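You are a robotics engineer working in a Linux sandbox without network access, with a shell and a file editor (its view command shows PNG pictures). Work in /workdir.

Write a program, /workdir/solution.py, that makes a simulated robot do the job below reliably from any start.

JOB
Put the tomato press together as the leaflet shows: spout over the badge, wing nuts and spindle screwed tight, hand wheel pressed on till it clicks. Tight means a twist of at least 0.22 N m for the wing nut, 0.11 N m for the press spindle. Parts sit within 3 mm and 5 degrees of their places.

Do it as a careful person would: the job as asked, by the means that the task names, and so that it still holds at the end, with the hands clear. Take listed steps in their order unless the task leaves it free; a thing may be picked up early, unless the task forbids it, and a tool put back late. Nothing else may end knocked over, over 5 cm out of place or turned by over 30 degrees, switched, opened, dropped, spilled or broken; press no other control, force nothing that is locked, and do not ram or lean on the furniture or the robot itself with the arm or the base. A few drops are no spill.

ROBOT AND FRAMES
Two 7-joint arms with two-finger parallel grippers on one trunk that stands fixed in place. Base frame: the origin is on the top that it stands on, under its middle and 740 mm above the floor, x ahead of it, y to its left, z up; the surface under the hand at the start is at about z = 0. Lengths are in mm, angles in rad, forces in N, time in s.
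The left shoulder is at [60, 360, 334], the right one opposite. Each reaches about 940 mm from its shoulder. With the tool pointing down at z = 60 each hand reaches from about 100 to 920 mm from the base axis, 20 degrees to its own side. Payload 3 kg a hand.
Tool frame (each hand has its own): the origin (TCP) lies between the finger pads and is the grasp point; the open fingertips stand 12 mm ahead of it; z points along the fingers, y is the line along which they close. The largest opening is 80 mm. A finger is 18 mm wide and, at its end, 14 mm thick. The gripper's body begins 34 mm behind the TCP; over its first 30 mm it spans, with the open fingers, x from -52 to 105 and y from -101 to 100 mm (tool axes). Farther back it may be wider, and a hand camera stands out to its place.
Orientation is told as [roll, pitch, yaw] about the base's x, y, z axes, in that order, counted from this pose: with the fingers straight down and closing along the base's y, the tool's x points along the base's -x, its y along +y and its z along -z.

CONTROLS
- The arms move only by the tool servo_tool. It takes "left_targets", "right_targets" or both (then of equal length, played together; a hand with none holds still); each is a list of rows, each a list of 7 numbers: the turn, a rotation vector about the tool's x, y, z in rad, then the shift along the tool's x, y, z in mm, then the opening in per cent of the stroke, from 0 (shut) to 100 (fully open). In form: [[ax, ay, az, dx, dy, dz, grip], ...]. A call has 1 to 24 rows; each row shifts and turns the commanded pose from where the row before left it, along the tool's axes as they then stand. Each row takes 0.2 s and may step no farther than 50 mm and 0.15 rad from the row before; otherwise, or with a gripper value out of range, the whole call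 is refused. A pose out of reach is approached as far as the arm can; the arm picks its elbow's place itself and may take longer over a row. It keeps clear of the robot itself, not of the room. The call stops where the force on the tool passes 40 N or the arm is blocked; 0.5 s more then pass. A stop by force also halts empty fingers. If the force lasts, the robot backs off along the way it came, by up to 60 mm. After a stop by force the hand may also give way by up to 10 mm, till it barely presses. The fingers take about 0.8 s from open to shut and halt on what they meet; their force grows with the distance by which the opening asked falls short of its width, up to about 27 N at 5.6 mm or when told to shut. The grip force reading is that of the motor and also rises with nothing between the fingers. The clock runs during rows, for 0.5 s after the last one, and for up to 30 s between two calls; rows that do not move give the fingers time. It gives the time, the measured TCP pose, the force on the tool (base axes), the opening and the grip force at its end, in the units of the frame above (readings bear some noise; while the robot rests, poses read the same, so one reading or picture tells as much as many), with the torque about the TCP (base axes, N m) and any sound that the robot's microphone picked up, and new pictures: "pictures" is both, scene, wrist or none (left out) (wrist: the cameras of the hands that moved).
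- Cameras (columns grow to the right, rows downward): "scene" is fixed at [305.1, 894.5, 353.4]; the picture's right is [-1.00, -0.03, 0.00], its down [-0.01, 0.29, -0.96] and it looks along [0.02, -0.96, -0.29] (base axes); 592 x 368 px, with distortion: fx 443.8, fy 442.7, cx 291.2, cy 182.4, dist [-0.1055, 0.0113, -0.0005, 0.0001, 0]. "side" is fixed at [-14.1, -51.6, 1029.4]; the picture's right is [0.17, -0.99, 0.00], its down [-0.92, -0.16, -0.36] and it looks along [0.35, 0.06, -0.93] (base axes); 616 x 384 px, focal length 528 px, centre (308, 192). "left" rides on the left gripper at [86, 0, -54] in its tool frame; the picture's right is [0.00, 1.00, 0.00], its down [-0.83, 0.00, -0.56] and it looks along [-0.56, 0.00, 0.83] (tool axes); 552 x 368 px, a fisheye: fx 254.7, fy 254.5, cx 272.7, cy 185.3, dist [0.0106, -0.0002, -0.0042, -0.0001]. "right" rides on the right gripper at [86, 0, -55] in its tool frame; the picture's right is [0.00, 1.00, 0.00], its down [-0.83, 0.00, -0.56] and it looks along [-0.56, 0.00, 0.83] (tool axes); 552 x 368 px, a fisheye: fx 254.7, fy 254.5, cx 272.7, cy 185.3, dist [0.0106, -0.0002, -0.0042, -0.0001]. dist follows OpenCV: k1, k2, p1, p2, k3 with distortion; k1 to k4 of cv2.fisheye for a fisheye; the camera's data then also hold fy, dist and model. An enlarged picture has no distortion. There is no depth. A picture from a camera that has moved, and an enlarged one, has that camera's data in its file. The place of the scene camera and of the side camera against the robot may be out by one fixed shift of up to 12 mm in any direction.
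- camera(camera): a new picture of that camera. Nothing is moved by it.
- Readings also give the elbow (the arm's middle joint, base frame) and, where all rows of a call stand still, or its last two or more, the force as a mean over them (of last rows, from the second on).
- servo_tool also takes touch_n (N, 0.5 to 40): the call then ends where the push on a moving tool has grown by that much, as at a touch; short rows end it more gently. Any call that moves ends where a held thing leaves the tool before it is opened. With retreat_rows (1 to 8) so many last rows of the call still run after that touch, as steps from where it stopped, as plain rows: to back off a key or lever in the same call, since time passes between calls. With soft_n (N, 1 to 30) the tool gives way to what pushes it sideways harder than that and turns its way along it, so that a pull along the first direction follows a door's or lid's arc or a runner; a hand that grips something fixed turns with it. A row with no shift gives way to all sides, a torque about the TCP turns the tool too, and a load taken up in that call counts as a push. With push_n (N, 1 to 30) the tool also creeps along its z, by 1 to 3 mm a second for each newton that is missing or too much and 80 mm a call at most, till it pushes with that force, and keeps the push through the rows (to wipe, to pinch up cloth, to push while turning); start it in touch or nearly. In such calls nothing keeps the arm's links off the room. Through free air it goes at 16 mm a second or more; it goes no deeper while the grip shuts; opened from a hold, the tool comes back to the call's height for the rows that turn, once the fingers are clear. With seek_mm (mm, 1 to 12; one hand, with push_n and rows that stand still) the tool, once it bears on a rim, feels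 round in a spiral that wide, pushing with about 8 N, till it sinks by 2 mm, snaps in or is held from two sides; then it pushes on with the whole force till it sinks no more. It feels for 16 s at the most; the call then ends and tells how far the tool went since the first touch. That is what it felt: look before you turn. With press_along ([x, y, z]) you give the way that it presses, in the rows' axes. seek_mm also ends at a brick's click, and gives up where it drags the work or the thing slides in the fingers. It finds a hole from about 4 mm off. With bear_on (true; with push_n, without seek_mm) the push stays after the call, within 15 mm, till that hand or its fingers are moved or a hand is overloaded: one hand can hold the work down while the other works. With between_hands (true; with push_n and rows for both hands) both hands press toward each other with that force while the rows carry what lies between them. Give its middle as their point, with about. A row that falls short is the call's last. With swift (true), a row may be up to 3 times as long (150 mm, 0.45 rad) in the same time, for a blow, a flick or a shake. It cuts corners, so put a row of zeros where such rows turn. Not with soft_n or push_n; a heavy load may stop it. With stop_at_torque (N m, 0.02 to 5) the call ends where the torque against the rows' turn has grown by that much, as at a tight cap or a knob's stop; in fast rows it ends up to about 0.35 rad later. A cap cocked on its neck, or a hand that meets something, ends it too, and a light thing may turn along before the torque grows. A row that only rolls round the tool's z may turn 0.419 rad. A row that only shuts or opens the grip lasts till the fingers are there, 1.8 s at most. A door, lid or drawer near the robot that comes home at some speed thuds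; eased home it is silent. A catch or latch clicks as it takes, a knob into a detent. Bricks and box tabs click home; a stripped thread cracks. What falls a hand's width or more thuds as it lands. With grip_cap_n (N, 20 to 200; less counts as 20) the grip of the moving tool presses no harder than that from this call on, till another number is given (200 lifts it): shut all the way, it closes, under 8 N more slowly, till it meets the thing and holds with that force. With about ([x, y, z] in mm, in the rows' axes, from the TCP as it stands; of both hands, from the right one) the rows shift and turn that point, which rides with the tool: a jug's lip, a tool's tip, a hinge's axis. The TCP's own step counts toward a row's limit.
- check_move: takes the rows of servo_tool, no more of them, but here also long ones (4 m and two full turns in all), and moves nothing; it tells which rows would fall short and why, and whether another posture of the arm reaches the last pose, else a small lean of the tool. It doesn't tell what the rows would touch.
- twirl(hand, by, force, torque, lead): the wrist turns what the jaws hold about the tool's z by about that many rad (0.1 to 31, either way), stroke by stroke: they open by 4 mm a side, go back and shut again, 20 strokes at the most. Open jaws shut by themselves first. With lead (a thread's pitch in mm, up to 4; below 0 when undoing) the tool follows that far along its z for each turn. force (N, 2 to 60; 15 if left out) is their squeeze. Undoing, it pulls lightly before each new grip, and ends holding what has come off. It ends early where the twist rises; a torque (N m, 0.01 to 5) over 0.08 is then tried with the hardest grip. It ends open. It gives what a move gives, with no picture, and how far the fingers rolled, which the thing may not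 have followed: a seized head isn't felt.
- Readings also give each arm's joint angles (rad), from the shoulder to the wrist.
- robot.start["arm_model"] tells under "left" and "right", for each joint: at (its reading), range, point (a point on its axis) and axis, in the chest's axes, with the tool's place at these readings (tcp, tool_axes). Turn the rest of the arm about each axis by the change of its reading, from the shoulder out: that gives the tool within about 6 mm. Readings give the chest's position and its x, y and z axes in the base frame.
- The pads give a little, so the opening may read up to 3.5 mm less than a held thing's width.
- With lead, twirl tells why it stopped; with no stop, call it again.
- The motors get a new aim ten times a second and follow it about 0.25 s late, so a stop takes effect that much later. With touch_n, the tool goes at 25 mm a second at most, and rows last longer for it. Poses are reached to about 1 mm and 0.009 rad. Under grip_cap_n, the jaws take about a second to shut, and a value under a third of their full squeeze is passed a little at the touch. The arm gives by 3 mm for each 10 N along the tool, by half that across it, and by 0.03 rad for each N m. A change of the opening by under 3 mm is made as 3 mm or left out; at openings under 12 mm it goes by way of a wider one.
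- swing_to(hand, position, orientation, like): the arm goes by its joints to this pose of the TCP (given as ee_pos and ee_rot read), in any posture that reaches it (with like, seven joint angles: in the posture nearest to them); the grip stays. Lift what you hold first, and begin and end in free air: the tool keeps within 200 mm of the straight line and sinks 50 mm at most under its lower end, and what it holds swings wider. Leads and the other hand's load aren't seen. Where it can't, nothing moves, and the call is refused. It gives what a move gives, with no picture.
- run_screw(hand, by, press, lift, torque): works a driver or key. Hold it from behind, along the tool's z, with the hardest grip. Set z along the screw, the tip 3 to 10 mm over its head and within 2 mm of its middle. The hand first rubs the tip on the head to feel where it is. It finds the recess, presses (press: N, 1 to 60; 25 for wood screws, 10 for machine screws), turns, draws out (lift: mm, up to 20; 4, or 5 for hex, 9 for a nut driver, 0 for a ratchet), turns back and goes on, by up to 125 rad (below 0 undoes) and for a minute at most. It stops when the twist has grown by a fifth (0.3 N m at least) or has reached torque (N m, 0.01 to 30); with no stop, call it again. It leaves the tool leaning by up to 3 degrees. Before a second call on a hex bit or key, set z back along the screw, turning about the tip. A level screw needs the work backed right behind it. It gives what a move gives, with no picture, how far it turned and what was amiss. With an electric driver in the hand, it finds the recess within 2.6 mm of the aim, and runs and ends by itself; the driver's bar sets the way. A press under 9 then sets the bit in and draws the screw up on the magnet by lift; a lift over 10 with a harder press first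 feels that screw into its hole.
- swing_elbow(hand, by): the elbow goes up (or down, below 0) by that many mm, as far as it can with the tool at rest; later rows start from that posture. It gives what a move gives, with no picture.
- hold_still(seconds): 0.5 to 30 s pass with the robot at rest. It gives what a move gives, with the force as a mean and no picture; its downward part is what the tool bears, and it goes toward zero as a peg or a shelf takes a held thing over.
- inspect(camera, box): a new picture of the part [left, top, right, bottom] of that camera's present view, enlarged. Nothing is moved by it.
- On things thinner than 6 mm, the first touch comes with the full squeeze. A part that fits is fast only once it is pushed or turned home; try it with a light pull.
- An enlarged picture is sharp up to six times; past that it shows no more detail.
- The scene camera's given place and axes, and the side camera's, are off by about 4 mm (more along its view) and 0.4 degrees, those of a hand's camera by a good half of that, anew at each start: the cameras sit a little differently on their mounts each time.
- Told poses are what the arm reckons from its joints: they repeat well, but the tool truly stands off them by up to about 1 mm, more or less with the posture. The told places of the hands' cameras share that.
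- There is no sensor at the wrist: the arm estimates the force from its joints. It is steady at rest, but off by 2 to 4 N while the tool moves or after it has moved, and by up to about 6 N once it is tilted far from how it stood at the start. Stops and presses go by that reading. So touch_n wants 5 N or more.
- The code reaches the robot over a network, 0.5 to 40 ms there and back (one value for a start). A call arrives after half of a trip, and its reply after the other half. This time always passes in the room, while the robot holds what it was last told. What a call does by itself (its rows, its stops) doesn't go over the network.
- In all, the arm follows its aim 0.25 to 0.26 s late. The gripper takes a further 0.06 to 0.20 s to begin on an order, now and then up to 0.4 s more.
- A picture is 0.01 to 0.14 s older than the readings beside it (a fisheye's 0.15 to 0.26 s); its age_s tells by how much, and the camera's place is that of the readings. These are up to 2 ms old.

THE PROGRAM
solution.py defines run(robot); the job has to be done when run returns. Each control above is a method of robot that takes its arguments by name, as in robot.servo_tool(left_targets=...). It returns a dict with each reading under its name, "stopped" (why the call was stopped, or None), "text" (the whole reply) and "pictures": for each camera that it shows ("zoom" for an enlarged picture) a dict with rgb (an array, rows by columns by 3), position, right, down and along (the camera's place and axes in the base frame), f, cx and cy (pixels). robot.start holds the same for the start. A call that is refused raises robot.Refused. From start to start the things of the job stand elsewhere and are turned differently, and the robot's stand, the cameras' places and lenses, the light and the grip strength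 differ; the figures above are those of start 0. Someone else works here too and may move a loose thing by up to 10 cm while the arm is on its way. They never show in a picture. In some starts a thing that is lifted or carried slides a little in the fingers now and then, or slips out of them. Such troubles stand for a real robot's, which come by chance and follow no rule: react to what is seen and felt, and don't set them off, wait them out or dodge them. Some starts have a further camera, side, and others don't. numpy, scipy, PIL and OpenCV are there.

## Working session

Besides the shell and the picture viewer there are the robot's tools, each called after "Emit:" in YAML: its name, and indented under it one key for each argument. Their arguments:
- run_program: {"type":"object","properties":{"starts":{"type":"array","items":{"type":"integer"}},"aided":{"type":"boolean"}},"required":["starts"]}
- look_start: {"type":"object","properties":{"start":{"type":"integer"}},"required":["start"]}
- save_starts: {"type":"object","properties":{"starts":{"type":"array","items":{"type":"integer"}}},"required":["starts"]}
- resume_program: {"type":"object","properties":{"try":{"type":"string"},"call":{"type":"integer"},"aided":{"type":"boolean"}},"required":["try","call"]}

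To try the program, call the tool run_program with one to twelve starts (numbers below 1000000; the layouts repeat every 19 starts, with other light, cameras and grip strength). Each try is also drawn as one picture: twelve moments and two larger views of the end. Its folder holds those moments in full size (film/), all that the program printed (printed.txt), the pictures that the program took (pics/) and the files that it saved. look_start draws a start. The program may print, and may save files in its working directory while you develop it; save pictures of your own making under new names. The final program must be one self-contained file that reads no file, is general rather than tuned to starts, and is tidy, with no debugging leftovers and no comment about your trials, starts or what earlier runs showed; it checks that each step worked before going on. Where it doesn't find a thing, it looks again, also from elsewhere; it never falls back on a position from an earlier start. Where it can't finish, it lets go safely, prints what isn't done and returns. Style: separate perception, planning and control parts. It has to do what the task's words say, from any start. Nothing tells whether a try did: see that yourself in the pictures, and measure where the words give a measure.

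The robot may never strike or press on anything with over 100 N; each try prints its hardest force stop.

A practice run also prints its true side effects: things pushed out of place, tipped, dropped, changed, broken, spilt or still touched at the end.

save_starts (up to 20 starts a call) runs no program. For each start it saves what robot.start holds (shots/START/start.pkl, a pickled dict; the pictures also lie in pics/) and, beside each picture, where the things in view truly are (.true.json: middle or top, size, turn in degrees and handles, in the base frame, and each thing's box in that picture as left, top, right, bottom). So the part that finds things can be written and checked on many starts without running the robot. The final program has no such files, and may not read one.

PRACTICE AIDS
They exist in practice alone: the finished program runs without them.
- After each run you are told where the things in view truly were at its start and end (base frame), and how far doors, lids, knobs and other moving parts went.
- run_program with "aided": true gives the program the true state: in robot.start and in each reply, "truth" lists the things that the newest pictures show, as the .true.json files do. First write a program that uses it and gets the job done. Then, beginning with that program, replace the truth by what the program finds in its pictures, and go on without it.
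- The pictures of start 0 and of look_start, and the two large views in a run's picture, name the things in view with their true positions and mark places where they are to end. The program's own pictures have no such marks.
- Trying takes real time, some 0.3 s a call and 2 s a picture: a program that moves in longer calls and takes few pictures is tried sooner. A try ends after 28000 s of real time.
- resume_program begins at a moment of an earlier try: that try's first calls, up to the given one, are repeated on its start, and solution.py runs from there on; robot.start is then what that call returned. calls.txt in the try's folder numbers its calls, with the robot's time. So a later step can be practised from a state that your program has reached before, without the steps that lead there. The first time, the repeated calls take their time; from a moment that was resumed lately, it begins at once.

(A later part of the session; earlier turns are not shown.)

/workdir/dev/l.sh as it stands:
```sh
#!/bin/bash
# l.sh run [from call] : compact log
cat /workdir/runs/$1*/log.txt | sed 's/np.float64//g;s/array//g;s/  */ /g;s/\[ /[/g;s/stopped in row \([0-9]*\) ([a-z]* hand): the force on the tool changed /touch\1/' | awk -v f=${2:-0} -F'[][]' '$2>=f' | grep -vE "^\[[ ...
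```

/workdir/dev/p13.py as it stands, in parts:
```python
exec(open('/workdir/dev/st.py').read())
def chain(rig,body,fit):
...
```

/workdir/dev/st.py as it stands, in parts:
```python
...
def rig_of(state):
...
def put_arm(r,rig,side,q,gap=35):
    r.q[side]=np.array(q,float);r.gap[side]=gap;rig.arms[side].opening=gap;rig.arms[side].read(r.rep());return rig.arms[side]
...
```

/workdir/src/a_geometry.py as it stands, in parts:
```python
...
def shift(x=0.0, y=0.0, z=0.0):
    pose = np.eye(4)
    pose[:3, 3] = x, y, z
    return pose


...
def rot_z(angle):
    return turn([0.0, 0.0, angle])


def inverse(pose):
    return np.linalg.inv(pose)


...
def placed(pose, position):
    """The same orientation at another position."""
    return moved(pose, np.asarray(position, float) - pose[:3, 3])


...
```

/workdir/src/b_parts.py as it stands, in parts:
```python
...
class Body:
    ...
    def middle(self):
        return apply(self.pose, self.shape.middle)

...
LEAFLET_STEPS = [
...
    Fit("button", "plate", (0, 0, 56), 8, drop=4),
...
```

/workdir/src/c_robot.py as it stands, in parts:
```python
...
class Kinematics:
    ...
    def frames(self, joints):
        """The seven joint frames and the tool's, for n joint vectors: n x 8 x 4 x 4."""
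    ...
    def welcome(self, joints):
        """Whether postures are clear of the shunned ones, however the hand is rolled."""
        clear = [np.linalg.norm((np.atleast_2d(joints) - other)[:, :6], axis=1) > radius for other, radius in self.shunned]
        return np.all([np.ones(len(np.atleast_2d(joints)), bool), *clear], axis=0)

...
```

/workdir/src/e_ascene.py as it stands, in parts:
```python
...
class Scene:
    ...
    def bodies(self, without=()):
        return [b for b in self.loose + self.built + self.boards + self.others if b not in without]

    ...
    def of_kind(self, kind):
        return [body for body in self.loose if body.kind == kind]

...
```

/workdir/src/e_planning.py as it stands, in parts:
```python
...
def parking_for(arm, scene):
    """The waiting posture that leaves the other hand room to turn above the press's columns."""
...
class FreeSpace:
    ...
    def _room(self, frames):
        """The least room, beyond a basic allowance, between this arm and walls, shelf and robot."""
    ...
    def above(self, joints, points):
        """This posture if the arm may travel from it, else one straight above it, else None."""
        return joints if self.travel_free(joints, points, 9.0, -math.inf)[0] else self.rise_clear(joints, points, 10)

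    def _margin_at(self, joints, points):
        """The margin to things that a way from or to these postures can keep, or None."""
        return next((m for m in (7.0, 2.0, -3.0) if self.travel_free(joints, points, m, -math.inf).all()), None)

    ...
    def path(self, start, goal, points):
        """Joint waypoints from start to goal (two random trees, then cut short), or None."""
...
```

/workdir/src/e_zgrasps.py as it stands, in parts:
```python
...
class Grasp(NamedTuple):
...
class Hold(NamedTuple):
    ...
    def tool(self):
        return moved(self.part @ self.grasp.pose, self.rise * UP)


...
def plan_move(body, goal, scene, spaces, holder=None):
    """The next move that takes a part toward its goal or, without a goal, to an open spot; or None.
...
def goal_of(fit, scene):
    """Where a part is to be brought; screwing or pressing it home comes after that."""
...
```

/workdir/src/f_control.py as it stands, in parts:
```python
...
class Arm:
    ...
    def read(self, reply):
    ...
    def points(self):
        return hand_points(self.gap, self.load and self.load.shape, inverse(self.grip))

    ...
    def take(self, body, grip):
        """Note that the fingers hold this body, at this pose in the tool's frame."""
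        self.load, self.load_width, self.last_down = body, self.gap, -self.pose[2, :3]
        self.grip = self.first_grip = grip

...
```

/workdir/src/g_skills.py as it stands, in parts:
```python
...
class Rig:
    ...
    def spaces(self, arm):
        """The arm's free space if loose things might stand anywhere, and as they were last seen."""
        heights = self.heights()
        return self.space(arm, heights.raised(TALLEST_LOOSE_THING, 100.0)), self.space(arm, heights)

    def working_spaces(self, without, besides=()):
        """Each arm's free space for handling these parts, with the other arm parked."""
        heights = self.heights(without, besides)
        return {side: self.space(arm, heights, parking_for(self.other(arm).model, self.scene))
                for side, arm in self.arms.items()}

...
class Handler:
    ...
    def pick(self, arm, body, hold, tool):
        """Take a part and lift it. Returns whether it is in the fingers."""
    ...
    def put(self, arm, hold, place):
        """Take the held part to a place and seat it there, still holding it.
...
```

```bash
cd /workdir; cat src/f_control.py src/b_parts.py
```

```text
# ======================================================================================
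# Control I: one arm's motions, grip and camera
# ======================================================================================

TOUCH, BUMP = 7.0, 15.0    # forces (N) that end a careful move, and a move through what should be air


class Trouble(Exception):
    """A step that did not go as planned."""


class NoWay(Trouble):
    """An arm did not get somewhere, but has touched nothing."""


class Arm:
    """Drives one arm and keeps track of its state and of what it holds."""

    ROW_SHIFT, ROW_TURN, ROW_ROLL, ROWS = 40.0, 0.14, 0.4, 24
    FIELD = np.array([[-180.0, -170.0], [180.0, 165.0]])    # the useful part of the fisheye picture

    def __init__(self, robot, side):
        self.robot, self.side = robot, side
        self.model = Kinematics(side, robot.start)
        self.load = None
        self.read(robot.start)
        self.take(None, np.eye(4))
        self.opening = self.gap
        self.lens = robot.start["pictures"][side]
        self.told_mount = placed(CAMERA_MOUNT, apply(inverse(self.pose), self.lens["position"]))
        self.mount_error, self.wood = np.eye(4), np.zeros(2)

    def read(self, reply):
        def value(name):
            return np.array(reply[f"{self.side}_{name}"], float)

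        self.reply = reply
        self.pose = pose_from_reading(value("ee_pos"), value("ee_rot"))
        self.joints, self.gap = value("joint angles"), float(value("finger_gap"))
        self.force, self.torque = value("ft_force"), value("torque")
        if self.load and self.gap < self.load_width / 4:
            lost, self.load = self.load, None
            lost.pose, lost.sure = moved(lost.pose, (self.pose[:3, 3] - lost.middle) * (1, 1, 0)), False
            raise Trouble(f"the {lost.kind} slipped out of the fingers")

    def points(self):
        return hand_points(self.gap, self.load and self.load.shape, inverse(self.grip))

    def blockers(self, tool):
        held = [(self.load.shape, tool @ self.grip)] if self.load else []
        return [(FINGER, tool @ frame) for frame in finger_frames(self.gap)] + held

    def rows(self, rows, **options):
        """Play rows of (turn, shift) in the tool's axes. Returns why they were stopped, or None."""
        grip = float(np.clip(self.opening / FULL_GAP * 100, 0, 100))
        for first in range(0, len(rows), self.ROWS):
            targets = [[*map(float, row), grip] for row in rows[first:first + self.ROWS]]
            self.read(self.robot.servo_tool(**{self.side + "_targets": targets}, pictures="none", **options))
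            if self.reply["stopped"]:
                return self.reply["stopped"]
        return None

    def move(self, *way, step=ROW_SHIFT, **options):
        """Straight moves of the tool from pose to pose. Returns why they were stopped, or None."""
        rows = []
        for start, goal in zip((self.pose, *way), way):
            change = inverse(start) @ goal
            spin = rotation_vector(change)
            count = int(max(np.linalg.norm(change[:3, 3]) / step, np.linalg.norm(spin) / self.ROW_TURN)) + 1
            rows += [[*spin / count, *turn(-spin * k / count)[:3, :3] @ change[:3, 3] / count] for k in range(count)]
        return self.rows(rows, **options)

    def go(self, *way, **options):
        """The same through free air, where nothing should stop the tool."""
        stop = self.move(*way, **options)
        if stop:
            raise Trouble(f"the {self.side} hand was stopped on its way")
        if distance_between(self.pose, way[-1]) > 8:
            self.model.shun(self.joints)
            raise NoWay(f"the {self.side} hand does not reach where it was sent")

    def settle(self, goal, point=(0.0, 0.0, 0.0), tolerance=0.35, lean=0.012):
        """Go to a pose, and correct until the given point of the tool is where that pose has it."""
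        self.go(goal, step=25.0)
        for _ in range(5):
            miss, leaning = apply(goal, point) - apply(self.pose, point), angle_between(self.pose, goal) > lean
            if np.linalg.norm(miss[:2]) < tolerance and abs(miss[2]) < 1.0 and not leaning:
                break
            self.go(goal if leaning else moved(self.pose, 0.7 * miss))
        note("settle", _, miss, angle_between(self.pose, goal))

    def lower(self, distance, step, **options):
        """Straight down, or up, in rows of at most one step. Returns why that was stopped, or None."""
        count = int(abs(distance) / step) + 1
        return self.rows([[0, 0, 0, *(-distance / count * self.pose[2, :3])]] * count, **options)

    def feel_down(self, height, step, force=TOUCH):
        """Down to a height, going on after a touch as long as the tool gets deeper. Returns whether it got there."""
        for attempt in range(4):
            before = self.pose[2, 3]
            if before < height + 0.5 or not self.lower(before - height, 1.0 if attempt else step, touch_n=force):
                return True
            note("touch", self.pose[2, 3] - height, self.force)
            if before - self.pose[2, 3] < 1.5 or self.pose[2, 3] < height + 4 and step <= 1.0:
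                break
        return False

    def seek(self):
        """The held part bears on a rim: feel around until it sinks."""
        self.rows([[0.0] * 6] * 3, push_n=TOUCH, seek_mm=3.0, press_along=(-self.pose[2, :3]).tolist())
        note("seek", self.pose[:3, 3], self.force, self.reply["text"].split("\n")[0][:200], self.reply["stopped"])

    def hop(self, joints):
        """Go to a nearby posture. Returns False if the robot refuses."""
        pose = self.model.tool(joints)
        try:
            self.read(self.robot.swing_to(hand=self.side, position=pose[:3, 3].tolist(),
                                          orientation=angles_of(pose).tolist(), like=joints.tolist()))
        except self.robot.Refused:
            note("refused", self.side, self.joints, joints)
            return False
        if np.abs((self.joints - joints)[[1, 3, 5]]).max() > 0.05: note("swing off", self.side, joints, self.joints - joints, self.pose[:3, 3] - pose[:3, 3])    # DEV
        if self.reply["stopped"]:
            raise Trouble(f"the {self.side} arm was stopped: {self.reply['stopped']}")
        return True

    def swing(self, joints):
        """Go to a posture along the straight line in joint space, in short hops.
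        Returns the posture to which the robot refused to go, or None."""
        hops = int((np.abs(joints - self.joints) / [0.7, 0.7, 0.9, 0.7, 1.2, 1.2, 2.9]).max()) + 1
        waypoints, refusals = list(np.linspace(self.joints, joints, hops + 1)[1:]), 0
        while waypoints:
            if self.hop(waypoints[0]):
                waypoints.pop(0)
            elif refusals < 4 and np.abs(waypoints[0] - self.joints).max() > 0.4:
                refusals += 1
                waypoints.insert(0, (self.joints + waypoints[0]) / 2)
            else:
                return waypoints[0]
        return None

    def set_opening(self, opening, **options):
        self.opening = opening
        self.rows([[0.0] * 6], **options)

    def shut_gently(self, width):
        """Close the fingers on something of about this width, without knocking it."""
        steps = [*spaced(self.gap, max(width - 4, 0.0), 3.5)[1:], 0.0] if width > 12 else [0.0]
        self.opening = 0.0
        targets = [[0.0] * 6 + [float(gap / FULL_GAP * 100)] for gap in steps]
        self.read(self.robot.servo_tool(**{self.side + "_targets": targets}, pictures="none"))

    def twirl(self, angle, thread):
        """Spin what is between the fingers along its thread. Returns how far they rolled, and why they stopped."""
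        self.load = None
        self.read(self.robot.twirl(hand=self.side, by=angle, force=15, lead=math.copysign(thread.pitch, angle),
                                   torque=thread.snug))
        self.opening = self.gap
        note("twirl", self.pose[:3, 3], self.gap, {k: v for k, v in self.reply.items() if k in ("fingers rolled", "strokes", "stopped")}, self.reply["text"][:300] if angle < 0 else "")
        return self.reply["fingers rolled"], self.reply["stopped"]

    def twist(self):
        """The torque with which things resist a roll of the tool."""
        return -self.torque @ self.pose[:3, 2]

    def take(self, body, grip):
        """Note that the fingers hold this body, at this pose in the tool's frame."""
        self.load, self.load_width, self.last_down = body, self.gap, -self.pose[2, :3]
        self.grip = self.first_grip = grip

    def rest(self, seconds=0.5):
        self.read(self.robot.hold_still(seconds=seconds))

    def offsets_of(self, tool, points):
        """Where points show in the hand camera's fisheye picture, from its centre."""
        local = apply(inverse(tool @ self.told_mount), points)
        angles = np.arctan2(np.hypot(local[..., 0], local[..., 1]), local[..., 2])
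        return self.lens["f"] * angles[..., None] * unit(local[..., :2])

    def share_seen(self, tool, points, others):
        """The share of the points that the camera would show with the hand at this pose."""
        offsets, eye = self.offsets_of(tool, points), (tool @ self.told_mount)[:3, 3]
        seen = ((offsets > self.FIELD[0] + 10) & (offsets < self.FIELD[1] - 10)).all(1)
        for blocker in self.blockers(tool) + others:
            seen[seen] = ~hidden_by(*blocker, points[seen], eye)
        return seen.mean()

    def photo(self, points, margin):
        """An enlarged picture of the points and a margin around them. The arm should be at rest."""
        points = (np.reshape(points, (-1, 1, 3)) + margin * np.r_[np.eye(3), -np.eye(3)]).reshape(-1, 3)
        offsets = np.clip(self.offsets_of(self.pose, points), *self.FIELD)
        half = np.minimum(max(np.ptp(offsets, axis=0).max() / 2, 46), np.ptp(self.FIELD, axis=0) / 2)
        middle = np.clip((offsets.min(0) + offsets.max(0)) / 2, self.FIELD[0] + half, self.FIELD[1] - half)
        return self.zoom(middle - half, middle + half)

    def zoom(self, low, high):
        """An enlarged picture of a part of the fisheye's, given by its corners' offsets from the centre."""
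        frame = [int(v) for v in np.r_[low, high] + [self.lens["cx"], self.lens["cy"]] * 2]
        picture = self.robot.inspect(camera=self.side, box=frame)["pictures"]["zoom"]
        view = View(np.asarray(picture["rgb"]), camera_pose(picture) @ self.mount_error, picture["f"],
                    (picture["cx"] - 0.5, picture["cy"] - 0.5), self.blockers(self.pose))
        view.wood = self.wood
        return view

    def calibrate(self):
        """Find how the camera really sits on the hand, from pictures of the finger pads."""
        self.mount_error, shots = np.eye(4), []
        for gap in (24.0, 76.0):
            self.set_opening(gap)
            self.rest()
            for side in (-1, 1):
                view = self.photo(apply(self.pose, (0, side * (gap / 2 + 5), 2)), 21.0)
                view.pose = self.told_mount
                shots.append((view, pad_edges(self.gap, side)))
        error, support = true_mount(shots)
        note("mount", self.side, error[:3, 3], support)
        if support > 0.6:
            self.mount_error = error
        return support > 0.6


# ======================================================================================
# The parts of the press. Each has its origin at the middle of its underside, z up.
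# ======================================================================================

COLUMN_X = 82.0
BOARD_TOP, BASE_TOP, WASHER_PEG_TOP = 8.0, 18.0, 16.0
TUBE, SLEEVE_PEGS, WASHER_PEGS = shift(20, -12), (shift(20, 100), shift(20, 45)), (shift(-70, 105), shift(-70, 55))
WING = [(6.5, 3), (14, 4.7), (20.6, 12), (20.3, 17.5), (18, 20.5), (13, 20.4), (6.5, 10.5)]

NUT_ROLL = 0.28    # a nut that lies on its side rolls this far, until one wing is on the ground

# How high the level tops, on which other things may lie, are above a thing's underside.
TOPS = {"drying board": BOARD_TOP, "peg board": BOARD_TOP, "base": BASE_TOP, "basin": 4.0, "disc": 7.0, "plate": 6.0,
        "crossbar": 16.0}
TWO_ENDED = ("sleeve", "washer", "drum")    # parts that are the same either way up

SPOUT = cylinder(5, 59, 84, frame=shift(z=9) @ rot_x(math.pi / 2))
BADGE = box(-36, 36, -70, -67, 3, 15)
SPINDLE_TUBE = cylinder(9.4, BOARD_TOP, 42, bore=6.8, frame=TUBE)

SHAPES = {
    "base": Shape(
        box(-99, 99, -67, 67, 1, 17), BADGE,
        *[Round([(3.85, 17), (4, 153.6), (2.9, 156)], frame=shift(x)) for x in (-COLUMN_X, COLUMN_X)],
        *[Round([(5.3, 18), (5.3, 22), (2, 28)], frame=shift(x, y)) for x in (-46.7, 46.7) for y in (-46.7, 46.7)]),
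    "basin": Shape(
        Round([(60, 0), (60, 26)], [(57.5, 4), (57.5, 26)]), Round([(5, 4), (5, 12.7), (3.7, 14)]), SPOUT),
    "disc": Shape(
        Round([(43.5, 0.3), (43.5, 7), (11.8, 7), (11.8, 22)], [(6, 0), (6, 22)]),
        Round([(41.4, 8)], [(39.2, 8)])),
    "drum": Shape(Round([(47.8, 0.2), (47.8, 65.8)], [(45.6, 0), (44.6, 1.1), (44.6, 64.9), (45.6, 66)])),
    "plate": Shape(Round([(43.5, 0), (43.5, 6), (11.9, 6), (11.9, 56), (4, 56), (4, 62.8), (2.8, 64)])),
    "button": Shape(Round([(12, 0.2), (12, 8.8), (12, 13), (11, 14)], [(5.3, 0), (4.7, 0.8), (4.7, 9)])),
    "sleeve": Shape(Round([(10, 0), (10, 110)], [(5.6, 0), (4.5, 1), (4.5, 109), (5.6, 110)])),
    "crossbar": Shape(box(-100, 100, -16, 16, 0, 16), Round([(13.9, 16), (13.9, 24)], [(6.6, 16), (6.6, 23), (7.6, 24)]),
                      *[Round([(4.8, 16)], frame=shift(x)) for x in (-COLUMN_X, COLUMN_X)]),
    "washer": Shape(Round([(10.45, 0), (10.95, 0.5), (10.95, 2.5), (10.45, 3)],
                          [(5.1, 0), (4.5, 0.6), (4.5, 2.4), (5.1, 3)])),
    "nut": Shape(Round([(8, 0.3), (8, 10.8)], [(5.2, 0), (4.3, 0.9), (4.3, 10.1), (5.2, 11)]),
                 *[Prism(WING, -2, 2, rot_z(a) @ rot_x(math.pi / 2)) for a in (0, math.pi)]),
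    "spindle": Shape(Round([(3.8, 0), (6, 2.4), (6, 32), (11.8, 32), (11.8, 53.6), (5, 54), (5, 64), (4.2, 65)])),
    "wheel": Shape(Round([(12.7, 0), (12.7, 15.2), (28, 15.2), (28, 25.1)], [(5.2, 0), (5.2, 10)])),
    "drying board": Shape(box(-138, 138, -148, 148, 0, BOARD_TOP)),
    "peg board": Shape(
        box(-119, 119, -129, 129, 0, BOARD_TOP), SPINDLE_TUBE,
        *[cylinder(3.5, BOARD_TOP, 40, frame=peg) for peg in SLEEVE_PEGS],
        *[Round([(7, BOARD_TOP), (7, WASHER_PEG_TOP), (3.1, WASHER_PEG_TOP), (3.1, 20)], frame=peg) for peg in WASHER_PEGS]),
    "leaflet": Shape(Prism([(-97, 0), (97, 0), (97, 268), (48, 268)], -210, 210, rot_x(math.pi / 2))),
}


class Body:
    """A part at a pose."""

    def __init__(self, kind, pose):
        self.kind, self.shape, self.pose = kind, SHAPES[kind], pose
        self.snug = False        # whether it has been spun down its thread to a stop
        self.fumbles = 0         # how often the fingers have closed on it poorly
        self.moves = 0           # how often it has been set down
        self.examined = False    # whether it has been seen from close by
        self.sure = True         # whether the pictures leave little doubt that it is there

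    @property
    def middle(self):
        return apply(self.pose, self.shape.middle)

    @property
    def upright_pose(self):
        return upright(self.pose, 0.7 * self.shape.high[2])

    def surface(self, step):
        return apply(self.pose, self.shape.surface(step))

    def covers(self, points, inset=0.0):
        """Which points lie over or under the body, if it stands upright."""
        local = apply(inverse(self.pose), points)[..., :2]
        if isinstance(self.shape.solids[0], Round):
            return np.linalg.norm(local, axis=-1) < self.shape.high[0] - inset
        return ((local > self.shape.low[:2] + inset) & (local < self.shape.high[:2] - inset)).all(-1)


class Thread(NamedTuple):
    pitch: float
    tight: float     # the twist (N m) from which on it counts as tight
    snug: float      # the twist up to which the fingertips can spin it


class Fit(NamedTuple):
    """How a part goes onto another one."""

    kind: str
    mate: str
    seat: tuple               # its place in the mate's frame
    entry: float              # how far above its seat it first meets anything
    drop: float = 0.0         # how far above its seat it may be let go
    guide: str = None         # the part, itself loose on its seat, that it has to pass on its way down
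    play: float = None        # if it is so loose that it has to be slid to the middle: how far off it may stay
    stand_off: float = 0.0    # how far above its seat it comes to rest until it is screwed or pressed home
    thread: Thread = None


COLUMNS = (COLUMN_X, -COLUMN_X)
LEAFLET_STEPS = [
    Fit("basin", "base", (0, 0, 18), 8, play=2.0),
    Fit("disc", "base", (0, 0, 22), 10, guide="basin", play=2.0),
    Fit("drum", "base", (0, 0, 22), 7, guide="disc", play=2.8),
    Fit("plate", "base", (0, 0, 44), 44, guide="drum", play=1.5),
    Fit("button", "plate", (0, 0, 56), 8, drop=4),
    *[Fit("sleeve", "base", (x, 0, 18), 138, drop=8) for x in COLUMNS],
    Fit("crossbar", "base", (0, 0, 128), 28),
    *[Fit("washer", "base", (x, 0, 144), 12, drop=5) for x in COLUMNS],
    *[Fit("nut", "base", (x, 0, 147), 9, stand_off=7.6, thread=Thread(1.25, 0.22, 0.15)) for x in COLUMNS],
    Fit("spindle", "crossbar", (0, 0, -8), 32, stand_off=21.0, thread=Thread(3.0, 0.11, 0.3)),
    Fit("wheel", "spindle", (0, 0, 54), 11, stand_off=2.0),
]


def look_alikes(kind, pose, count=24):
    """The poses at which a part of this kind fills the same space."""
    if kind in ("base", "basin"):
        return [pose]
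    if kind in ("crossbar", "nut"):
        return [pose, pose @ rot_z(math.pi)]
    poses = [pose]
    if kind in TWO_ENDED and pose[2, 2] < 0.5:
        poses.append(pose @ shift(z=SHAPES[kind].high[2]) @ rot_x(math.pi))
    if tilt_of(pose) > 0.1:
        poses = [p @ rot_z(math.atan2(p[2, 1], p[2, 0])) for p in poses]
    return [p @ rot_z(a) for p in poses for a in circle_of(count)]


def nearest_alike(kind, pose, reference):
    return max(look_alikes(kind, pose, 180), key=lambda alike: (alike[:3, :3] * reference[:3, :3]).sum())
```

```bash
cd /workdir; grep -E "^(20[0-9]|21[0-3]) " runs/042_start87/moves.txt | cut -c1-140; ls runs/042_start87/state*; cat > dev/q1.py <<'E'
exec(open('/workdir/dev/st.py').read())
r,rig=rig_of('042_start87/state_*disc*');sc=rig.scene
print([(b.kind,b.middle.round()) for b in sc.bodies()],sc.walls)
body=sc.of_kind('disc')[0];fit=LEAFLET_STEPS[1];goal=goal_of(fit,sc)
print('parking',{s:parking_for(a.model,sc) for s,a in rig.arms.items()})
body.pose=placed(body.pose,[305.2,433.2,8])
t=time.time();m=plan_move(body,goal,sc,rig.working_spaces([body]));print(time.time()-t,m.side,m.pick.hover,m.put.hover,m.put.joints,m.cost)
arm=put_arm(r,rig,'left',m.pick.hover,22.6);arm.take(body,inverse(m.pick.grasp.pose))
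sp=rig.spaces(arm);pts=arm.points()
top=sp[0].above(m.put.hover,pts);print('top',top,arm.model.tool(m.put.hover)[:3,3])
for s in sp:
    for g in (m.put.hover,top):
        if g is None: continue
        t=time.time();print(s._margin_at([arm.joints,g],pts),s._room(arm.model.frames([arm.joints,g])),arm.model.welcome([arm.joints,g]),s.path(arm.joints,g,pts),time.time()-t)
E
python3 dev/q1.py
```

```text
200 servo l 3 [305.30 434.30  74.90] [ 0.00 -0.00 -0.79] [ 0.47  0.31 -0.97  2.71 -2.34 -0.36  1.10] [ 2.10 -0.70 -1.20] 35.3   
201 servo l 3 [350.70 433.60  74.50] [-0.01  0.01 -0.79] [ 0.51  0.44 -0.95  2.56 -2.29 -0.47  1.17] [ 1.90 -1.50  0.30] 35.3   
204 servo l 3 [304.70 433.70  74.60] [ 0.00  0.00 -0.79] [ 0.49  0.32 -0.99  2.71 -2.33 -0.36  1.09] [ 2.30 -0.40  0.80] 35.3   
205 servo l 1 [305.20 433.50  51.50] [ 0.00  0.01 -0.80] [ 0.28  0.34 -0.81  2.73 -2.18 -0.30  0.91] [ 2.80 -0.80  0.10] 35.3   
206 servo l 12 [305.80 433.60  28.30] [ 0.00  0.00 -0.80] [-0.04  0.35 -0.52  2.75 -2.02 -0.19  0.70] [ 2.50 -0.20 -0.30] 35.3 {'touch_n': 8
207 servo l 6 [305.80 433.50  28.30] [ 0.00  0.00 -0.80] [-0.05  0.35 -0.51  2.75 -2.02 -0.19  0.70] [ 2.60 -0.40  0.00] 22.6   
208 servo l 4 [305.90 433.70  40.20] [ 0.00  0.00 -0.80] [ 0.15  0.35 -0.69  2.74 -2.09 -0.25  0.79] [ 2.50 -0.30 -0.50] 22.6 {'touch_n': 15
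209 servo l 2 [305.50 433.70  74.40] [ 0.00  0.00 -0.80] [ 0.50  0.33 -1.01  2.71 -2.31 -0.37  1.06] [ 1.90  0.80 -1.10] 22.6   
212 swing l 0 [367.00 552.80  68.60] [ 0.22  0.10 -0.99] [ 0.08  0.35 -0.77  2.53 -2.24 -0.19  0.62] [ 2.30 -0.10  0.40] 22.3   
213 swing l 0 [384.70 692.50  80.10] [ 0.32  0.34 -1.11] [-0.32  0.38 -0.58  2.39 -2.04 -0.02  0.06] [ 1.60 -0.70  1.80] 22.3   
runs/042_start87/state_0056_basin.pkl
runs/042_start87/state_0154_disc.pkl
[('crossbar', array([ 379.00, -151.00,   20.00])), ('drum', array([373.00, 320.00,  41.00])), ('plate', array([208.00, 295.00,  40.00])), ('disc', array([206.00, 464.00,  19.00])), ('wheel', array([ 295.00, -301.00,   18.00])), ('sleeve', array([309.00, -52.00,  63.00])), ('sleeve', array([ 309.00, -107.00,   63.00])), ('washer', array([219.00, -46.00,  18.00])), ('washer', array([220.00, -96.00,  18.00])), ('spindle', array([ 277.00, -192.00,   20.00])), ('button', array([ 176.00, -210.00,   15.00])), ('nut', array([ 221.00, -165.00,   17.00])), ('nut', array([ 176.00, -134.00,   16.00])), ('base', array([199.00, 114.00,  78.00])), ('basin', array([209.00, 115.00,  31.00])), ('drying board', array([294.00, 384.00,   4.00])), ('peg board', array([ 290.00, -151.00,   21.00])), ('leaflet', array([567.00, 152.00, 136.00]))] (np.float64(689.0), np.float64(-533.0))
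parking {'left': array([-1.90, -0.35,  0.00,  2.35,  0.00,  2.00,  0.00]), 'right': array([ 0.00, -0.75,  0.00,  2.35,  0.00,  1.54,  0.00])}
0.6938753128051758 left [ 0.43  0.30 -0.92  2.69 -2.39 -0.35  1.43] [-0.02  0.27  1.23  2.58  2.62 -0.53  0.62] [ 0.58  0.40  0.70  2.63  2.20 -0.32  1.10] 4.1394053243912285
top None [196.61 113.94 128.40]
None [30.13 36.38] [ True  True] None 0.0645899772644043
7.0 [30.13 36.38] [ True  True] [array([ 0.46,  0.25, -0.91,  2.48, -2.23, -0.43,  1.28]), array([ 0.87,  0.11, -0.51,  2.59, -1.67, -0.41,  1.17]), array([-0.02,  0.27,  1.23,  2.58,  2.62, -0.53,  0.62])] 0.5273146629333496
```

```bash
cd /workdir; sed -n 1,164p src/c_robot.py | grep -v '^$'
```

```text
# ======================================================================================
# Robot model: arm kinematics and the space that arm and hand take up
# ======================================================================================
SIDES = ("left", "right")
TOOL_DOWN = np.diag([-1.0, 1.0, -1.0, 1.0])
FULL_GAP = 80.0
FINGER_TIP = 12.0
CAMERA_MOUNT = shift(86.0, 0.0, -54.0) @ rot_y(-0.5986) @ rot_z(math.pi / 2)
HAND = Shape(
    profile_xz([(-21, -34), (-32, -100), (32, -100), (21, -34)], 104),
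    box(-36, 36, -104, 104, -150, -100),
    box(-52, -25, -25, 25, -98, -56),
    cylinder(47, -150, -100),
    box(-16, 16, -16, 16, -30, 1, CAMERA_MOUNT),
    profile_xz([(28, -104), (90, -76), (84, -64), (28, -88)], 7),
)
FINGER = Shape(
    box(-9, 9, 0, 14, -8, FINGER_TIP),
    Prism([(2, -8), (15, -34), (27, -34), (14, -8)], -10.5, 10.5,
          np.array([[0.0, 0, 1, 0], [1, 0, 0, 0], [0, 1, 0, 0], [0, 0, 0, 1]])),
)
TRUNK = Shape(cylinder(60, 0, 80), box(-40, 90, -26, 26, 0, 125))
PALM = box(-24, 24, -70, 70, -36, -32).surface(5.0)
def finger_frames(gap):
    return [shift(y=gap / 2), rot_z(math.pi) @ shift(y=gap / 2)]
def pose_from_reading(position, angles):
    pose = shift(*position)
    pose[:3, :3] = Rotation.from_euler("xyz", angles).as_matrix()
    return pose @ TOOL_DOWN
def angles_of(pose):
    return Rotation.from_matrix((pose @ TOOL_DOWN)[:3, :3]).as_euler("xyz")
class Kinematics:
    """One seven-joint arm. Joint vectors are in the convention of the readings."""
    LINKS = [(0, 0, 0), (0, 0, -1), (0, 316, 1), (82.5, 0, 1), (-82.5, 384, -1), (0, 0, 1), (88, 0, 1)]
    TOOL_LENGTH = 207.0
    BALL_RADIUS = 62.0
    # Balls that cover the links: (frame, x, y, z); frame 7 is the tool's.
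    BALLS = np.array([
        (1, 0, 0, -65), (1, 0, 0, 65), (1, 0, -80, 0), (1, 0, -160, 0),
        (2, 0, 0, -80), (2, 40, 25, -35), (3, 0, 0, -52), (3, 0, 0, 52), (3, -45, 45, 25),
        (4, 0, 0, -270), (4, 0, 15, -200), (4, 0, 50, -130), (4, 0, 62, -60), (4, 0, 68, 0),
        (5, 0, 0, 0), (5, 88, 18, 0), (7, 0, 0, -150),
    ], float)
    HAND_BALLS = np.array([(0, y, z) for y in (-72, -25, 25, 72) for z in (-66, -115)]
                          + [(85, 0, -70), (0, -28, -12), (0, 28, -12)], float)
    HAND_BALL_RADIUS = 38.0
    HAND_CORNERS = np.array([(x, y, -36) for x in (-16, 16) for y in (-102, -50, 50, 102)]
                            + [(-52, 0, -60), (112, -16, -70), (112, 16, -70), (99, 0, -44)], float)
    def __init__(self, side, start):
        model = start["arm_model"][side]
        self.side = side
        self.shoulder = np.array(model["point"][0]) + start["chest position"]
        self.limits = np.array(model["range"])
        mirror = -1.0 if side == "left" else 1.0
        self.signs = np.array([mirror, 1, mirror, -1, mirror, -1, mirror])
        self.offsets = np.array([0, 0, 0, 0, 0, math.pi, mirror * math.pi / 4])
        self.stroke_start = self.limits[6].mean() - mirror * math.pi / 2
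        self.shunned = []    # postures that the robot has refused, each with a distance to keep from it
        self.random = np.random.default_rng(0)
        self.owners = self.BALLS[:, 0].astype(int)
        self.centres = self.BALLS[:, 1:].copy()
        self.centres[np.isin(self.owners, (2, 4)), 1] *= mirror
        self.centres[self.owners == 3, 2] *= mirror
        self.flange = shift(z=self.TOOL_LENGTH) @ rot_z(math.pi - mirror * math.pi / 4)
    def frames(self, joints):
        """The seven joint frames and the tool's, for n joint vectors: n x 8 x 4 x 4."""
        angles = np.atleast_2d(joints) * self.signs + self.offsets
        frame, frames = shift(*self.shoulder), []
        for (a, d, quarter), angle in zip(self.LINKS, angles.T):
            spin = np.tile(np.eye(4), (len(angle), 1, 1))
            spin[:, 0, 0] = spin[:, 1, 1] = np.cos(angle)
            spin[:, 1, 0], spin[:, 0, 1] = np.sin(angle), -np.sin(angle)
            frame = frame @ (shift(x=a) @ rot_x(quarter * math.pi / 2) @ shift(z=d)) @ spin
            frames.append(frame)
        return np.stack(frames + [frame @ self.flange], 1)
    def tool(self, joints):
        return self.frames(joints)[0, 7]
    def balls(self, frames):
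        """Centres of the arm's balls and of the hand's."""
        owner = frames[:, self.owners]
        arm = np.einsum("nkij,kj->nki", owner[..., :3, :3], self.centres) + owner[..., :3, 3]
        hand = self.HAND_BALLS @ frames[:, 7, :3, :3].transpose(0, 2, 1) + frames[:, 7, None, :3, 3]
        return arm, hand
    def shun(self, joints):
        """Keep away from a posture; the farther, the more postures near it are shunned already."""
        earlier = sum(np.linalg.norm((joints - other)[:6]) < radius + 0.5 for other, radius in self.shunned)
        self.shunned.append((joints, 0.3 + 0.25 * earlier))
    def welcome(self, joints):
        """Whether postures are clear of the shunned ones, however the hand is rolled."""
        clear = [np.linalg.norm((np.atleast_2d(joints) - other)[:, :6], axis=1) > radius for other, radius in self.shunned]
        return np.all([np.ones(len(np.atleast_2d(joints)), bool), *clear], axis=0)
    def slack(self, joints):
        """How far the joint nearest to its limit is from it."""
        return np.minimum(joints - self.limits[:, 0], self.limits[:, 1] - joints).min(-1)
    def postures(self, poses, samples=81):
        """All postures for the tool poses, sampled over the last joint: (pose index, joints)."""
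        wrist_frames = np.asarray(poses) @ inverse(self.flange)
        index = np.repeat(np.arange(len(wrist_frames)), samples)
        q7 = np.tile(np.linspace(-2.8, 2.8, samples), len(wrist_frames))
        frame = wrist_frames[index]
        x6 = frame[:, :3, 0] * np.cos(q7)[:, None] - frame[:, :3, 1] * np.sin(q7)[:, None]
        y6 = -frame[:, :3, 2]
        span = frame[:, :3, 3] - 88 * x6 - self.shoulder
        a, b = 316 * 384 - 82.5 ** 2, -82.5 * 700
        with np.errstate(invalid="ignore"):
            cosine = ((span ** 2).sum(1) - 2 * 82.5 ** 2 - 316 ** 2 - 384 ** 2) / 2 / math.hypot(a, b)
            q4 = math.atan2(b, a) - np.arccos(cosine)
            c4, s4 = np.cos(q4)[:, None], np.sin(q4)[:, None]
            across, along = 82.5 * c4 + 316 * s4 - 82.5, 316 * c4 - 82.5 * s4 + 384
            u, v = (span * x6).sum(1), (span * y6).sum(1)
            spread = np.arccos(along[:, 0] / np.hypot(u, v))
        found = []
        for branch in (-1, 1):
            q6 = (np.arctan2(u, v) + branch * spread) % (2 * math.pi)
            c6, s6 = np.cos(q6)[:, None], np.sin(q6)[:, None]
            z5, x5 = s6 * x6 + c6 * y6, c6 * x6 - s6 * y6
            x4 = (span - along * z5) / across
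            q5 = np.arctan2((x4 * np.cross(x6, y6)).sum(1), (x4 * x5).sum(1))
            x3, z3 = c4 * x4 - s4 * z5, s4 * x4 + c4 * z5
            for lean in (-1, 1):
                q2 = lean * np.arccos(np.clip(z3[:, 2], -1, 1))
                q1 = np.arctan2(lean * z3[:, 1], lean * z3[:, 0])
                c1, s1 = np.cos(q1), np.sin(q1)
                q3 = np.arctan2(x3[:, 1] * c1 - x3[:, 0] * s1,
                                (x3[:, 0] * c1 + x3[:, 1] * s1) * np.cos(q2) - x3[:, 2] * np.sin(q2))
                found.append(np.stack([q1, q2, q3, q4, q5, q6, q7], 1))
        joints = (np.concatenate(found) - self.offsets) * self.signs
        valid = self.slack(joints) > 0.03
        return np.tile(index, 4)[valid], joints[valid]
    def follow(self, joints, pose):
        """The posture for the pose that is reached from the given one with least motion."""
        joints = np.array(joints, float)
        for _ in range(12):
            frames = self.frames(joints)[0]
            tool = frames[7]
            error = np.r_[(pose[:3, 3] - tool[:3, 3]) / 300, rotation_vector(pose @ inverse(tool))]
            if np.abs(error).max() < 3e-4:
                return joints
            axes = frames[:7, :3, 2] * self.signs[:, None]
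            jacobian = np.c_[np.cross(axes, tool[:3, 3] - frames[:7, :3, 3]) / 300, axes].T
            joints += jacobian.T @ np.linalg.solve(jacobian @ jacobian.T + 1e-4 * np.eye(6), error)
        return None
```

```bash
cd /workdir; W=200 dev/l.sh 042_start87 150 | grep -v TRUTH | head -14; cat > dev/q1.py <<'E'
exec(open('/workdir/dev/st.py').read())
r,rig=rig_of('042_start87/state_*disc*');sc=rig.scene
body=sc.of_kind('disc')[0];fit=LEAFLET_STEPS[1];goal=goal_of(fit,sc)
body.pose=placed(body.pose,[305.2,433.2,8])
m=plan_move(body,goal,sc,rig.working_spaces([body]))
arm=put_arm(r,rig,'left',[0.50,0.33,-1.01,2.71,-2.31,-0.37,1.06],22.6);arm.take(body,inverse(m.pick.grasp.pose))
m=plan_move(body,goal,sc,rig.working_spaces([body]),('left',Grasp(inverse(arm.grip),23.6)));print(m.put.hover)
sp=rig.spaces(arm);pts=arm.points()
print('rise',[s.above(arm.joints,pts) for s in sp])
top=sp[0].above(m.put.hover,pts);print('top',top,arm.model.tool(m.put.hover)[:3,3])
for s in sp:
    for g in (m.put.hover,top):
        if g is None: continue
        for k in range(3):
          t=time.time();print(s._margin_at([arm.joints,g],pts),s._room(arm.model.frames([arm.joints,g])),arm.model.welcome([arm.joints,g]),s.path(arm.joints,g,pts),time.time()-t)
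print(arm.model.limits)
E
python3 dev/q1.py
```

```text
[154] press [197.49 114.23 -0.00] 1.639 moved [0.08 -0.18] 0.739
[154] examine basin [208.58 114.90 30.76] 0.000 moved [-0.69 -0.42 0.20] 0.783
[154] CHECK basin [-0.23 0.90 -0.24] 0.009 -0.241
[154] ===== disc left [206.43 463.81 18.85] 45.001 23.600 5.733 [305.00 434.09 8.00] 0.000 35.600 35.600 0.000
[171] examine disc [206.60 464.94 18.62] 0.000 moved [0.17 1.12 -0.23] 0.715
[173] settle 1 [0.35 0.45 -0.54] 0.004
[174] down False [-0.05 0.25 -0.06] [3.20 -2.40 0.40]
[175] shut 22.300 [3.20 -2.50 0.70]
[179] grip disc 22.300 [-0.97 0.21 0.24] [-0.00 0.00 -0.00] 0.697
[184] grip disc 22.300 [-0.87 0.21 0.37] [-0.00 -0.00 -0.00] 0.762
[185] settle 0 [-0.14 0.12 0.45] 0.006
[187] touch 1.827 [2.10 -0.90 -1.80]
[187] inserted [0.38 -0.54 -1.15] [2.10 -0.90 -1.80] [0.07 0.27 0.18]
[188] open 35.300 [2.10 -1.00 -2.10]
[-0.02  0.27  1.23  2.58  2.62 -0.53  0.62]
rise [None, array([ 0.50,  0.33, -1.01,  2.71, -2.31, -0.37,  1.06])]
top None [196.61 113.94 128.40]
None [25.56 36.38] [ True  True] None 0.07361030578613281
None [25.56 36.38] [ True  True] None 0.007408857345581055
None [25.56 36.38] [ True  True] None 0.007216691970825195
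7.0 [25.56 36.38] [ True  True] [array([ 0.53,  0.28, -1.00,  2.50, -2.15, -0.45,  0.92]), array([ 0.94,  0.14, -0.59,  2.60, -1.60, -0.42,  0.85]), array([-0.02,  0.27,  1.23,  2.58,  2.62, -0.53,  0.62])] 0.4632096290588379
7.0 [25.56 36.38] [ True  True] [array([ 0.06, -0.56, -0.78,  2.42, -1.48, -0.26,  1.23]), array([ 0.03, -0.19,  0.15,  2.54,  0.25, -0.39,  0.94]), array([-0.02,  0.27,  1.23,  2.58,  2.62, -0.53,  0.62])] 0.8597226142883301
7.0 [25.56 36.38] [ True  True] [array([ 0.30,  0.19, -0.83,  2.70, -1.66, -0.22,  1.09]), array([ 0.27, -0.14, -0.12,  2.90, -0.43, -0.10,  0.99]), array([-0.02,  0.27,  1.23,  2.58,  2.62, -0.53,  0.62])] 0.4552013874053955
[[-2.86  2.86]
 [-1.73  1.73]
 [-2.86  2.86]
 [ 0.10  3.04]
 [-2.86  2.86]
 [-0.58  3.12]
 [-3.65  2.08]]
```

```bash
cd /workdir; W=200 dev/l.sh 042_start87 190 | grep -v TRUTH | head -3; grep -E "^(19[0-9]) " runs/042_start87/moves.txt | cut -c1-120; grep " r " runs/042_start87/moves.txt | tail -2| cut -c1-120; cat > dev/q1.py <<'E'
exec(open('/workdir/dev/st.py').read())
r,rig=rig_of('042_start87/state_*disc*');sc=rig.scene
body=sc.of_kind('disc')[0];fit=LEAFLET_STEPS[1];goal=goal_of(fit,sc)
body.pose=placed(body.pose,[305.2,433.2,8])
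m0=plan_move(body,goal,sc,rig.working_spaces([body]))
R=np.random.default_rng(0)
for k in range(6):
    arm=put_arm(r,rig,'left',[0.50,0.33,-1.01,2.71,-2.31,-0.37,1.06],22.6);arm.take(body,shift(*R.normal(0,.4,3))@inverse(m0.pick.grasp.pose)@rot_z(R.uniform(0,6)))
    m=plan_move(body,goal,sc,rig.working_spaces([body]),('left',Grasp(inverse(arm.grip),23.6)));print(m.put.hover,m.cost)
    sp=rig.spaces(arm);pts=arm.points()
    top=sp[0].above(m.put.hover,pts);print('top',top,arm.model.tool(m.put.hover)[:3,3])
    g=m.put.hover if top is None else top
    print([(s._margin_at([arm.joints],pts),s._margin_at([g],pts),s.path(arm.joints,g,pts) is not None) for s in sp])
E
python3 dev/q1.py
```

```text
[190] ===== disc left [305.00 434.09 19.15] 0.256 23.600 4.173 [196.61 113.94 22.00] 0.000 35.600 35.600 0.000
[204] examine disc [305.21 433.18 19.22] 0.000 moved [0.21 -0.91 0.07] 0.707
[205] settle 0 [0.01 -0.32 -0.40] 0.005
190 servo l 2 [307.40 438.90  76.70] [-0.00  0.79  1.04] [-0.31  0.18 -0.21  2.69  0.47  1.05  0.13] [ 4.10 -0.40 -1.50]
191 servo l 1 [307.60 438.80  76.70] [-0.00  0.79  1.05] [-0.31  0.18 -0.20  2.69  0.47  1.05  0.13] [ 4.20 -0.60 -1.50]
192 servo l 4 [306.90 438.70 207.00] [-0.01  0.78  1.03] [-0.33 -0.23 -0.23  2.69  0.30  1.39  0.34] [ 3.30 -1.20 -1.60]
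193 swing l 0 [333.10 567.00 148.80] [0.36 0.22 0.83] [-0.16 -0.10 -0.38  2.69 -0.41  0.90  0.56] [ 1.30 -1.90 -0.40] 35
194 swing l 0 [419.10 576.20 129.60] [ 0.43 -0.13  0.25] [-0.18  0.02 -0.36  2.69 -1.13  0.41  0.79] [ 1.20 -0.40  0.30]
195 swing l 0 [414.10 491.60  87.90] [ 0.32 -0.13 -0.31] [ 0.10  0.15 -0.62  2.70 -1.72  0.03  0.93] [ 1.60 -0.30 -0.30]
196 swing l 0 [305.20 434.30  74.60] [ 0.00  0.00 -0.79] [ 0.47  0.31 -0.96  2.70 -2.35 -0.36  1.12] [ 2.80  0.20 -0.90]
197 servo l 3 [282.20 395.20  74.10] [ 0.00  0.00 -0.79] [ 0.65  0.24 -1.03  2.80 -2.38 -0.29  1.25] [ 3.20 -0.90  0.60]
157 swing r 0 [434.30 -71.90 506.50] [-0.64  0.06  1.65] [-0.05 -0.72  0.65  2.35  0.10  0.83 -1.13] [-2.30 -1.80 -0.50]
158 swing r 0 [ 379.80 -360.00  485.90] [0.00 0.00 0.00] [ 0.00 -0.75  0.00  2.35  0.00  1.54 -0.00] [0.40 1.70 0.70] 22
[ 0.24  0.35  1.01  2.61  2.40 -0.44 -3.43] 1.9920106899847883
top None [196.62 113.86  88.66]
[(None, None, False), (7.0, 7.0, True)]
[ 0.24  0.34  1.00  2.61  2.41 -0.44 -1.95] 1.9792267372105483
top None [196.35 113.97  88.93]
[(None, None, False), (7.0, 7.0, False)]
[-0.02  0.27  1.24  2.58  2.61 -0.53 -3.58] 1.9800732274513193
top None [197.19 113.93 128.15]
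[(None, None, False), (7.0, 7.0, True)]
[ 0.26  0.34  0.99  2.61  2.42 -0.44 -0.20] 1.9752035705005087
top None [196.06 113.18  87.91]
[(None, None, False), (7.0, 7.0, False)]
[ 0.25  0.35  1.00  2.61  2.41 -0.44  1.20] 1.9792859102967049
top None [196.69 113.70  88.57]
[(None, None, False), (7.0, 7.0, False)]
[ 0.12  0.31  1.11  2.60  2.51 -0.49 -0.53] 1.9787079650767578
top None [196.98 113.53 108.14]
[(None, None, False), (7.0, 7.0, False)]
```

```bash
cd /workdir; ls runs/042_start82/state* | xargs -n1 basename | tr '\n' ' '; echo; n=$(ls runs/042_start82/state_*spindle* | sed 's/.*state_0*//;s/_.*//'); W=190 dev/l.sh 042_start82 $n | grep -E "=====|TROUBLE|examine|TRUTH.*spindle|inserted" | head -60
```

```text
state_0056_basin.pkl state_0115_disc.pkl state_0173_drum.pkl state_0220_plate.pkl state_0273_button.pkl state_0324_sleeve.pkl state_0377_sleeve.pkl state_0432_crossbar.pkl state_0507_washer.pkl state_0548_washer.pkl state_0593_nut.pkl state_0811_nut.pkl state_0854_surveyed.pkl state_1114_spindle.pkl state_1449_surveyed.pkl state_1794_surveyed.pkl state_2168_surveyed.pkl state_2503_surveyed.pkl state_2820_surveyed.pkl state_3156_surveyed.pkl 
[1114] examine nut [276.26 31.78 156.66] 0.000 moved [-0.49 -1.08 -0.74] 0.814
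[1127] examine spindle [259.66 -304.14 18.67] 1.573 moved [0.58 -0.31 -1.38] 0.717
[1127] ===== spindle right [259.66 -304.14 19.81] 90.138 65.01857 1.806 [407.50 -119.99 11.88] 1.573 77.01857 77.01857 0.000
[1139] examine spindle [259.38 -303.70 18.38] 1.570 moved [-0.28 0.44 -1.43] 0.689
[1142] TRUTH press spindle 259.000 -303.000 20.000 24.000 90
[1143] TRUTH press spindle 259.000 -303.000 31.000 24.000 90
[1144] TRUTH press spindle 259.000 -303.000 125.000 24.000 90
[1147] TRUTH press spindle 260.000 -302.000 195.000 24.000 90
[1148] TRUTH press spindle 378.000 -207.000 129.000 -24.000 100
[1149] TRUTH press spindle 440.000 -119.000 57.000 -90.000 90
[1152] TRUTH press spindle 441.000 -119.000 17.000 -90.000 90
[1153] TRUTH press spindle 441.000 -119.000 17.000 -89.000 90
[1154] TRUTH press spindle 441.000 -119.000 16.000 -89.000 90
[1155] TRUTH press spindle 441.000 -119.000 12.000 -89.000 90
[1155] inserted [0.05 0.32 -0.14] [1.00 0.20 0.20] [0.24 0.18 -0.16]
[1156] TRUTH press spindle 441.000 -132.000 12.000 -90.000 90
[1157] TRUTH press spindle 441.000 -133.000 12.000 -90.000 90
[1158] ===== spindle right [440.00 -119.82 11.80] 75.000 23.600 1.337 [407.50 -74.99 11.91] 1.573 35.600 35.600 0.000
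[1168] examine spindle [440.66 -133.47 10.86] 1.577 moved [0.66 -13.65 -0.94] 0.638
[1168] ===== spindle right [440.66 -133.47 11.91] 90.333 23.600006 1.369 [407.50 -74.99 12.11] 1.577 35.600006 35.600006 0.000
[1179] examine spindle [439.70 -133.80 11.86] 1.589 moved [-0.95 -0.33 -0.05] 0.676
[1182] TRUTH press spindle 441.000 -134.000 12.000 -90.000 90
[1183] TRUTH press spindle 441.000 -133.000 23.000 -90.000 90
[1184] TRUTH press spindle 441.000 -134.000 56.000 -90.000 90
[1187] TRUTH press spindle 441.000 -132.000 206.000 -90.000 90
[1188] TRUTH press spindle 441.000 -75.000 207.000 -89.000 89
[1189] TRUTH press spindle 441.000 -75.000 56.000 -90.000 89
[1192] TRUTH press spindle 441.000 -74.000 17.000 -90.000 90
[1193] TRUTH press spindle 441.000 -73.000 17.000 -90.000 90
[1194] TRUTH press spindle 442.000 -75.000 18.000 -90.000 90
[1195] TRUTH press spindle 441.000 -74.000 18.000 -90.000 90
[1198] TRUTH press spindle 441.000 -73.000 16.000 -90.000 90
[1199] TRUTH press spindle 441.000 -74.000 12.000 -90.000 90
[1199] inserted [-0.39 0.41 -0.33] [-0.40 -0.50 -0.90] [0.38 -0.04 -0.12]
[1202] ===== spindle right [440.00 -74.82 11.92] 75.000 23.600 1.415 [407.50 -74.99 12.09] 1.577 35.600 35.600 0.000
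[1213] examine spindle [441.53 -73.86 10.21] 1.573 moved [1.53 0.97 -1.71] 0.646
[1216] TRUTH press spindle 442.000 -73.000 12.000 -90.000 90
[1217] TRUTH press spindle 441.000 -74.000 24.000 -90.000 90
[1218] TRUTH press spindle 441.000 -74.000 57.000 -90.000 90
[1221] TRUTH press spindle 441.000 -75.000 207.000 -90.000 90
[1222] TRUTH press spindle 439.000 -74.000 208.000 -90.000 90
[1223] TRUTH press spindle 439.000 -75.000 58.000 -90.000 90
[1226] TRUTH press spindle 440.000 -75.000 18.000 -90.000 90
[1228] TRUTH press spindle 440.000 -75.000 17.000 -90.000 90
[1229] TRUTH press spindle 440.000 -75.000 13.000 -90.000 90
[1229] inserted [-0.51 -0.27 -0.42] [0.10 -1.50 -0.10] [0.53 -0.05 -0.15]
[1230] TRUTH press spindle 440.000 -75.000 12.000 -90.000 90
[1232] ===== spindle right [440.00 -74.99 11.73] 75.000 23.600 1.416 [407.50 -74.82 12.11] 1.577 35.600 35.600 0.000
[1244] examine spindle [439.73 -74.84 10.60] 1.569 moved [-0.27 0.15 -1.13] 0.700
[1247] TRUTH press spindle 440.000 -74.000 12.000 -90.000 90
[1248] TRUTH press spindle 440.000 -74.000 24.000 -90.000 90
[1249] TRUTH press spindle 440.000 -75.000 57.000 -90.000 90
[1250] TRUTH press spindle 440.000 -74.000 56.000 -90.000 90
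[1252] TRUTH press spindle 440.000 -75.000 207.000 -90.000 90
[1253] TRUTH press spindle 440.000 -74.000 208.000 -90.000 90
[1254] TRUTH press spindle 440.000 -74.000 59.000 -90.000 90
[1257] TRUTH press spindle 440.000 -74.000 17.000 -89.000 90
[1258] TRUTH press spindle 440.000 -75.000 17.000 -89.000 90
[1259] TRUTH press spindle 440.000 -74.000 12.000 -89.000 90
[1259] inserted [-0.43 -0.04 -0.67] [0.20 -0.10 0.80] [0.29 0.01 0.01]
```

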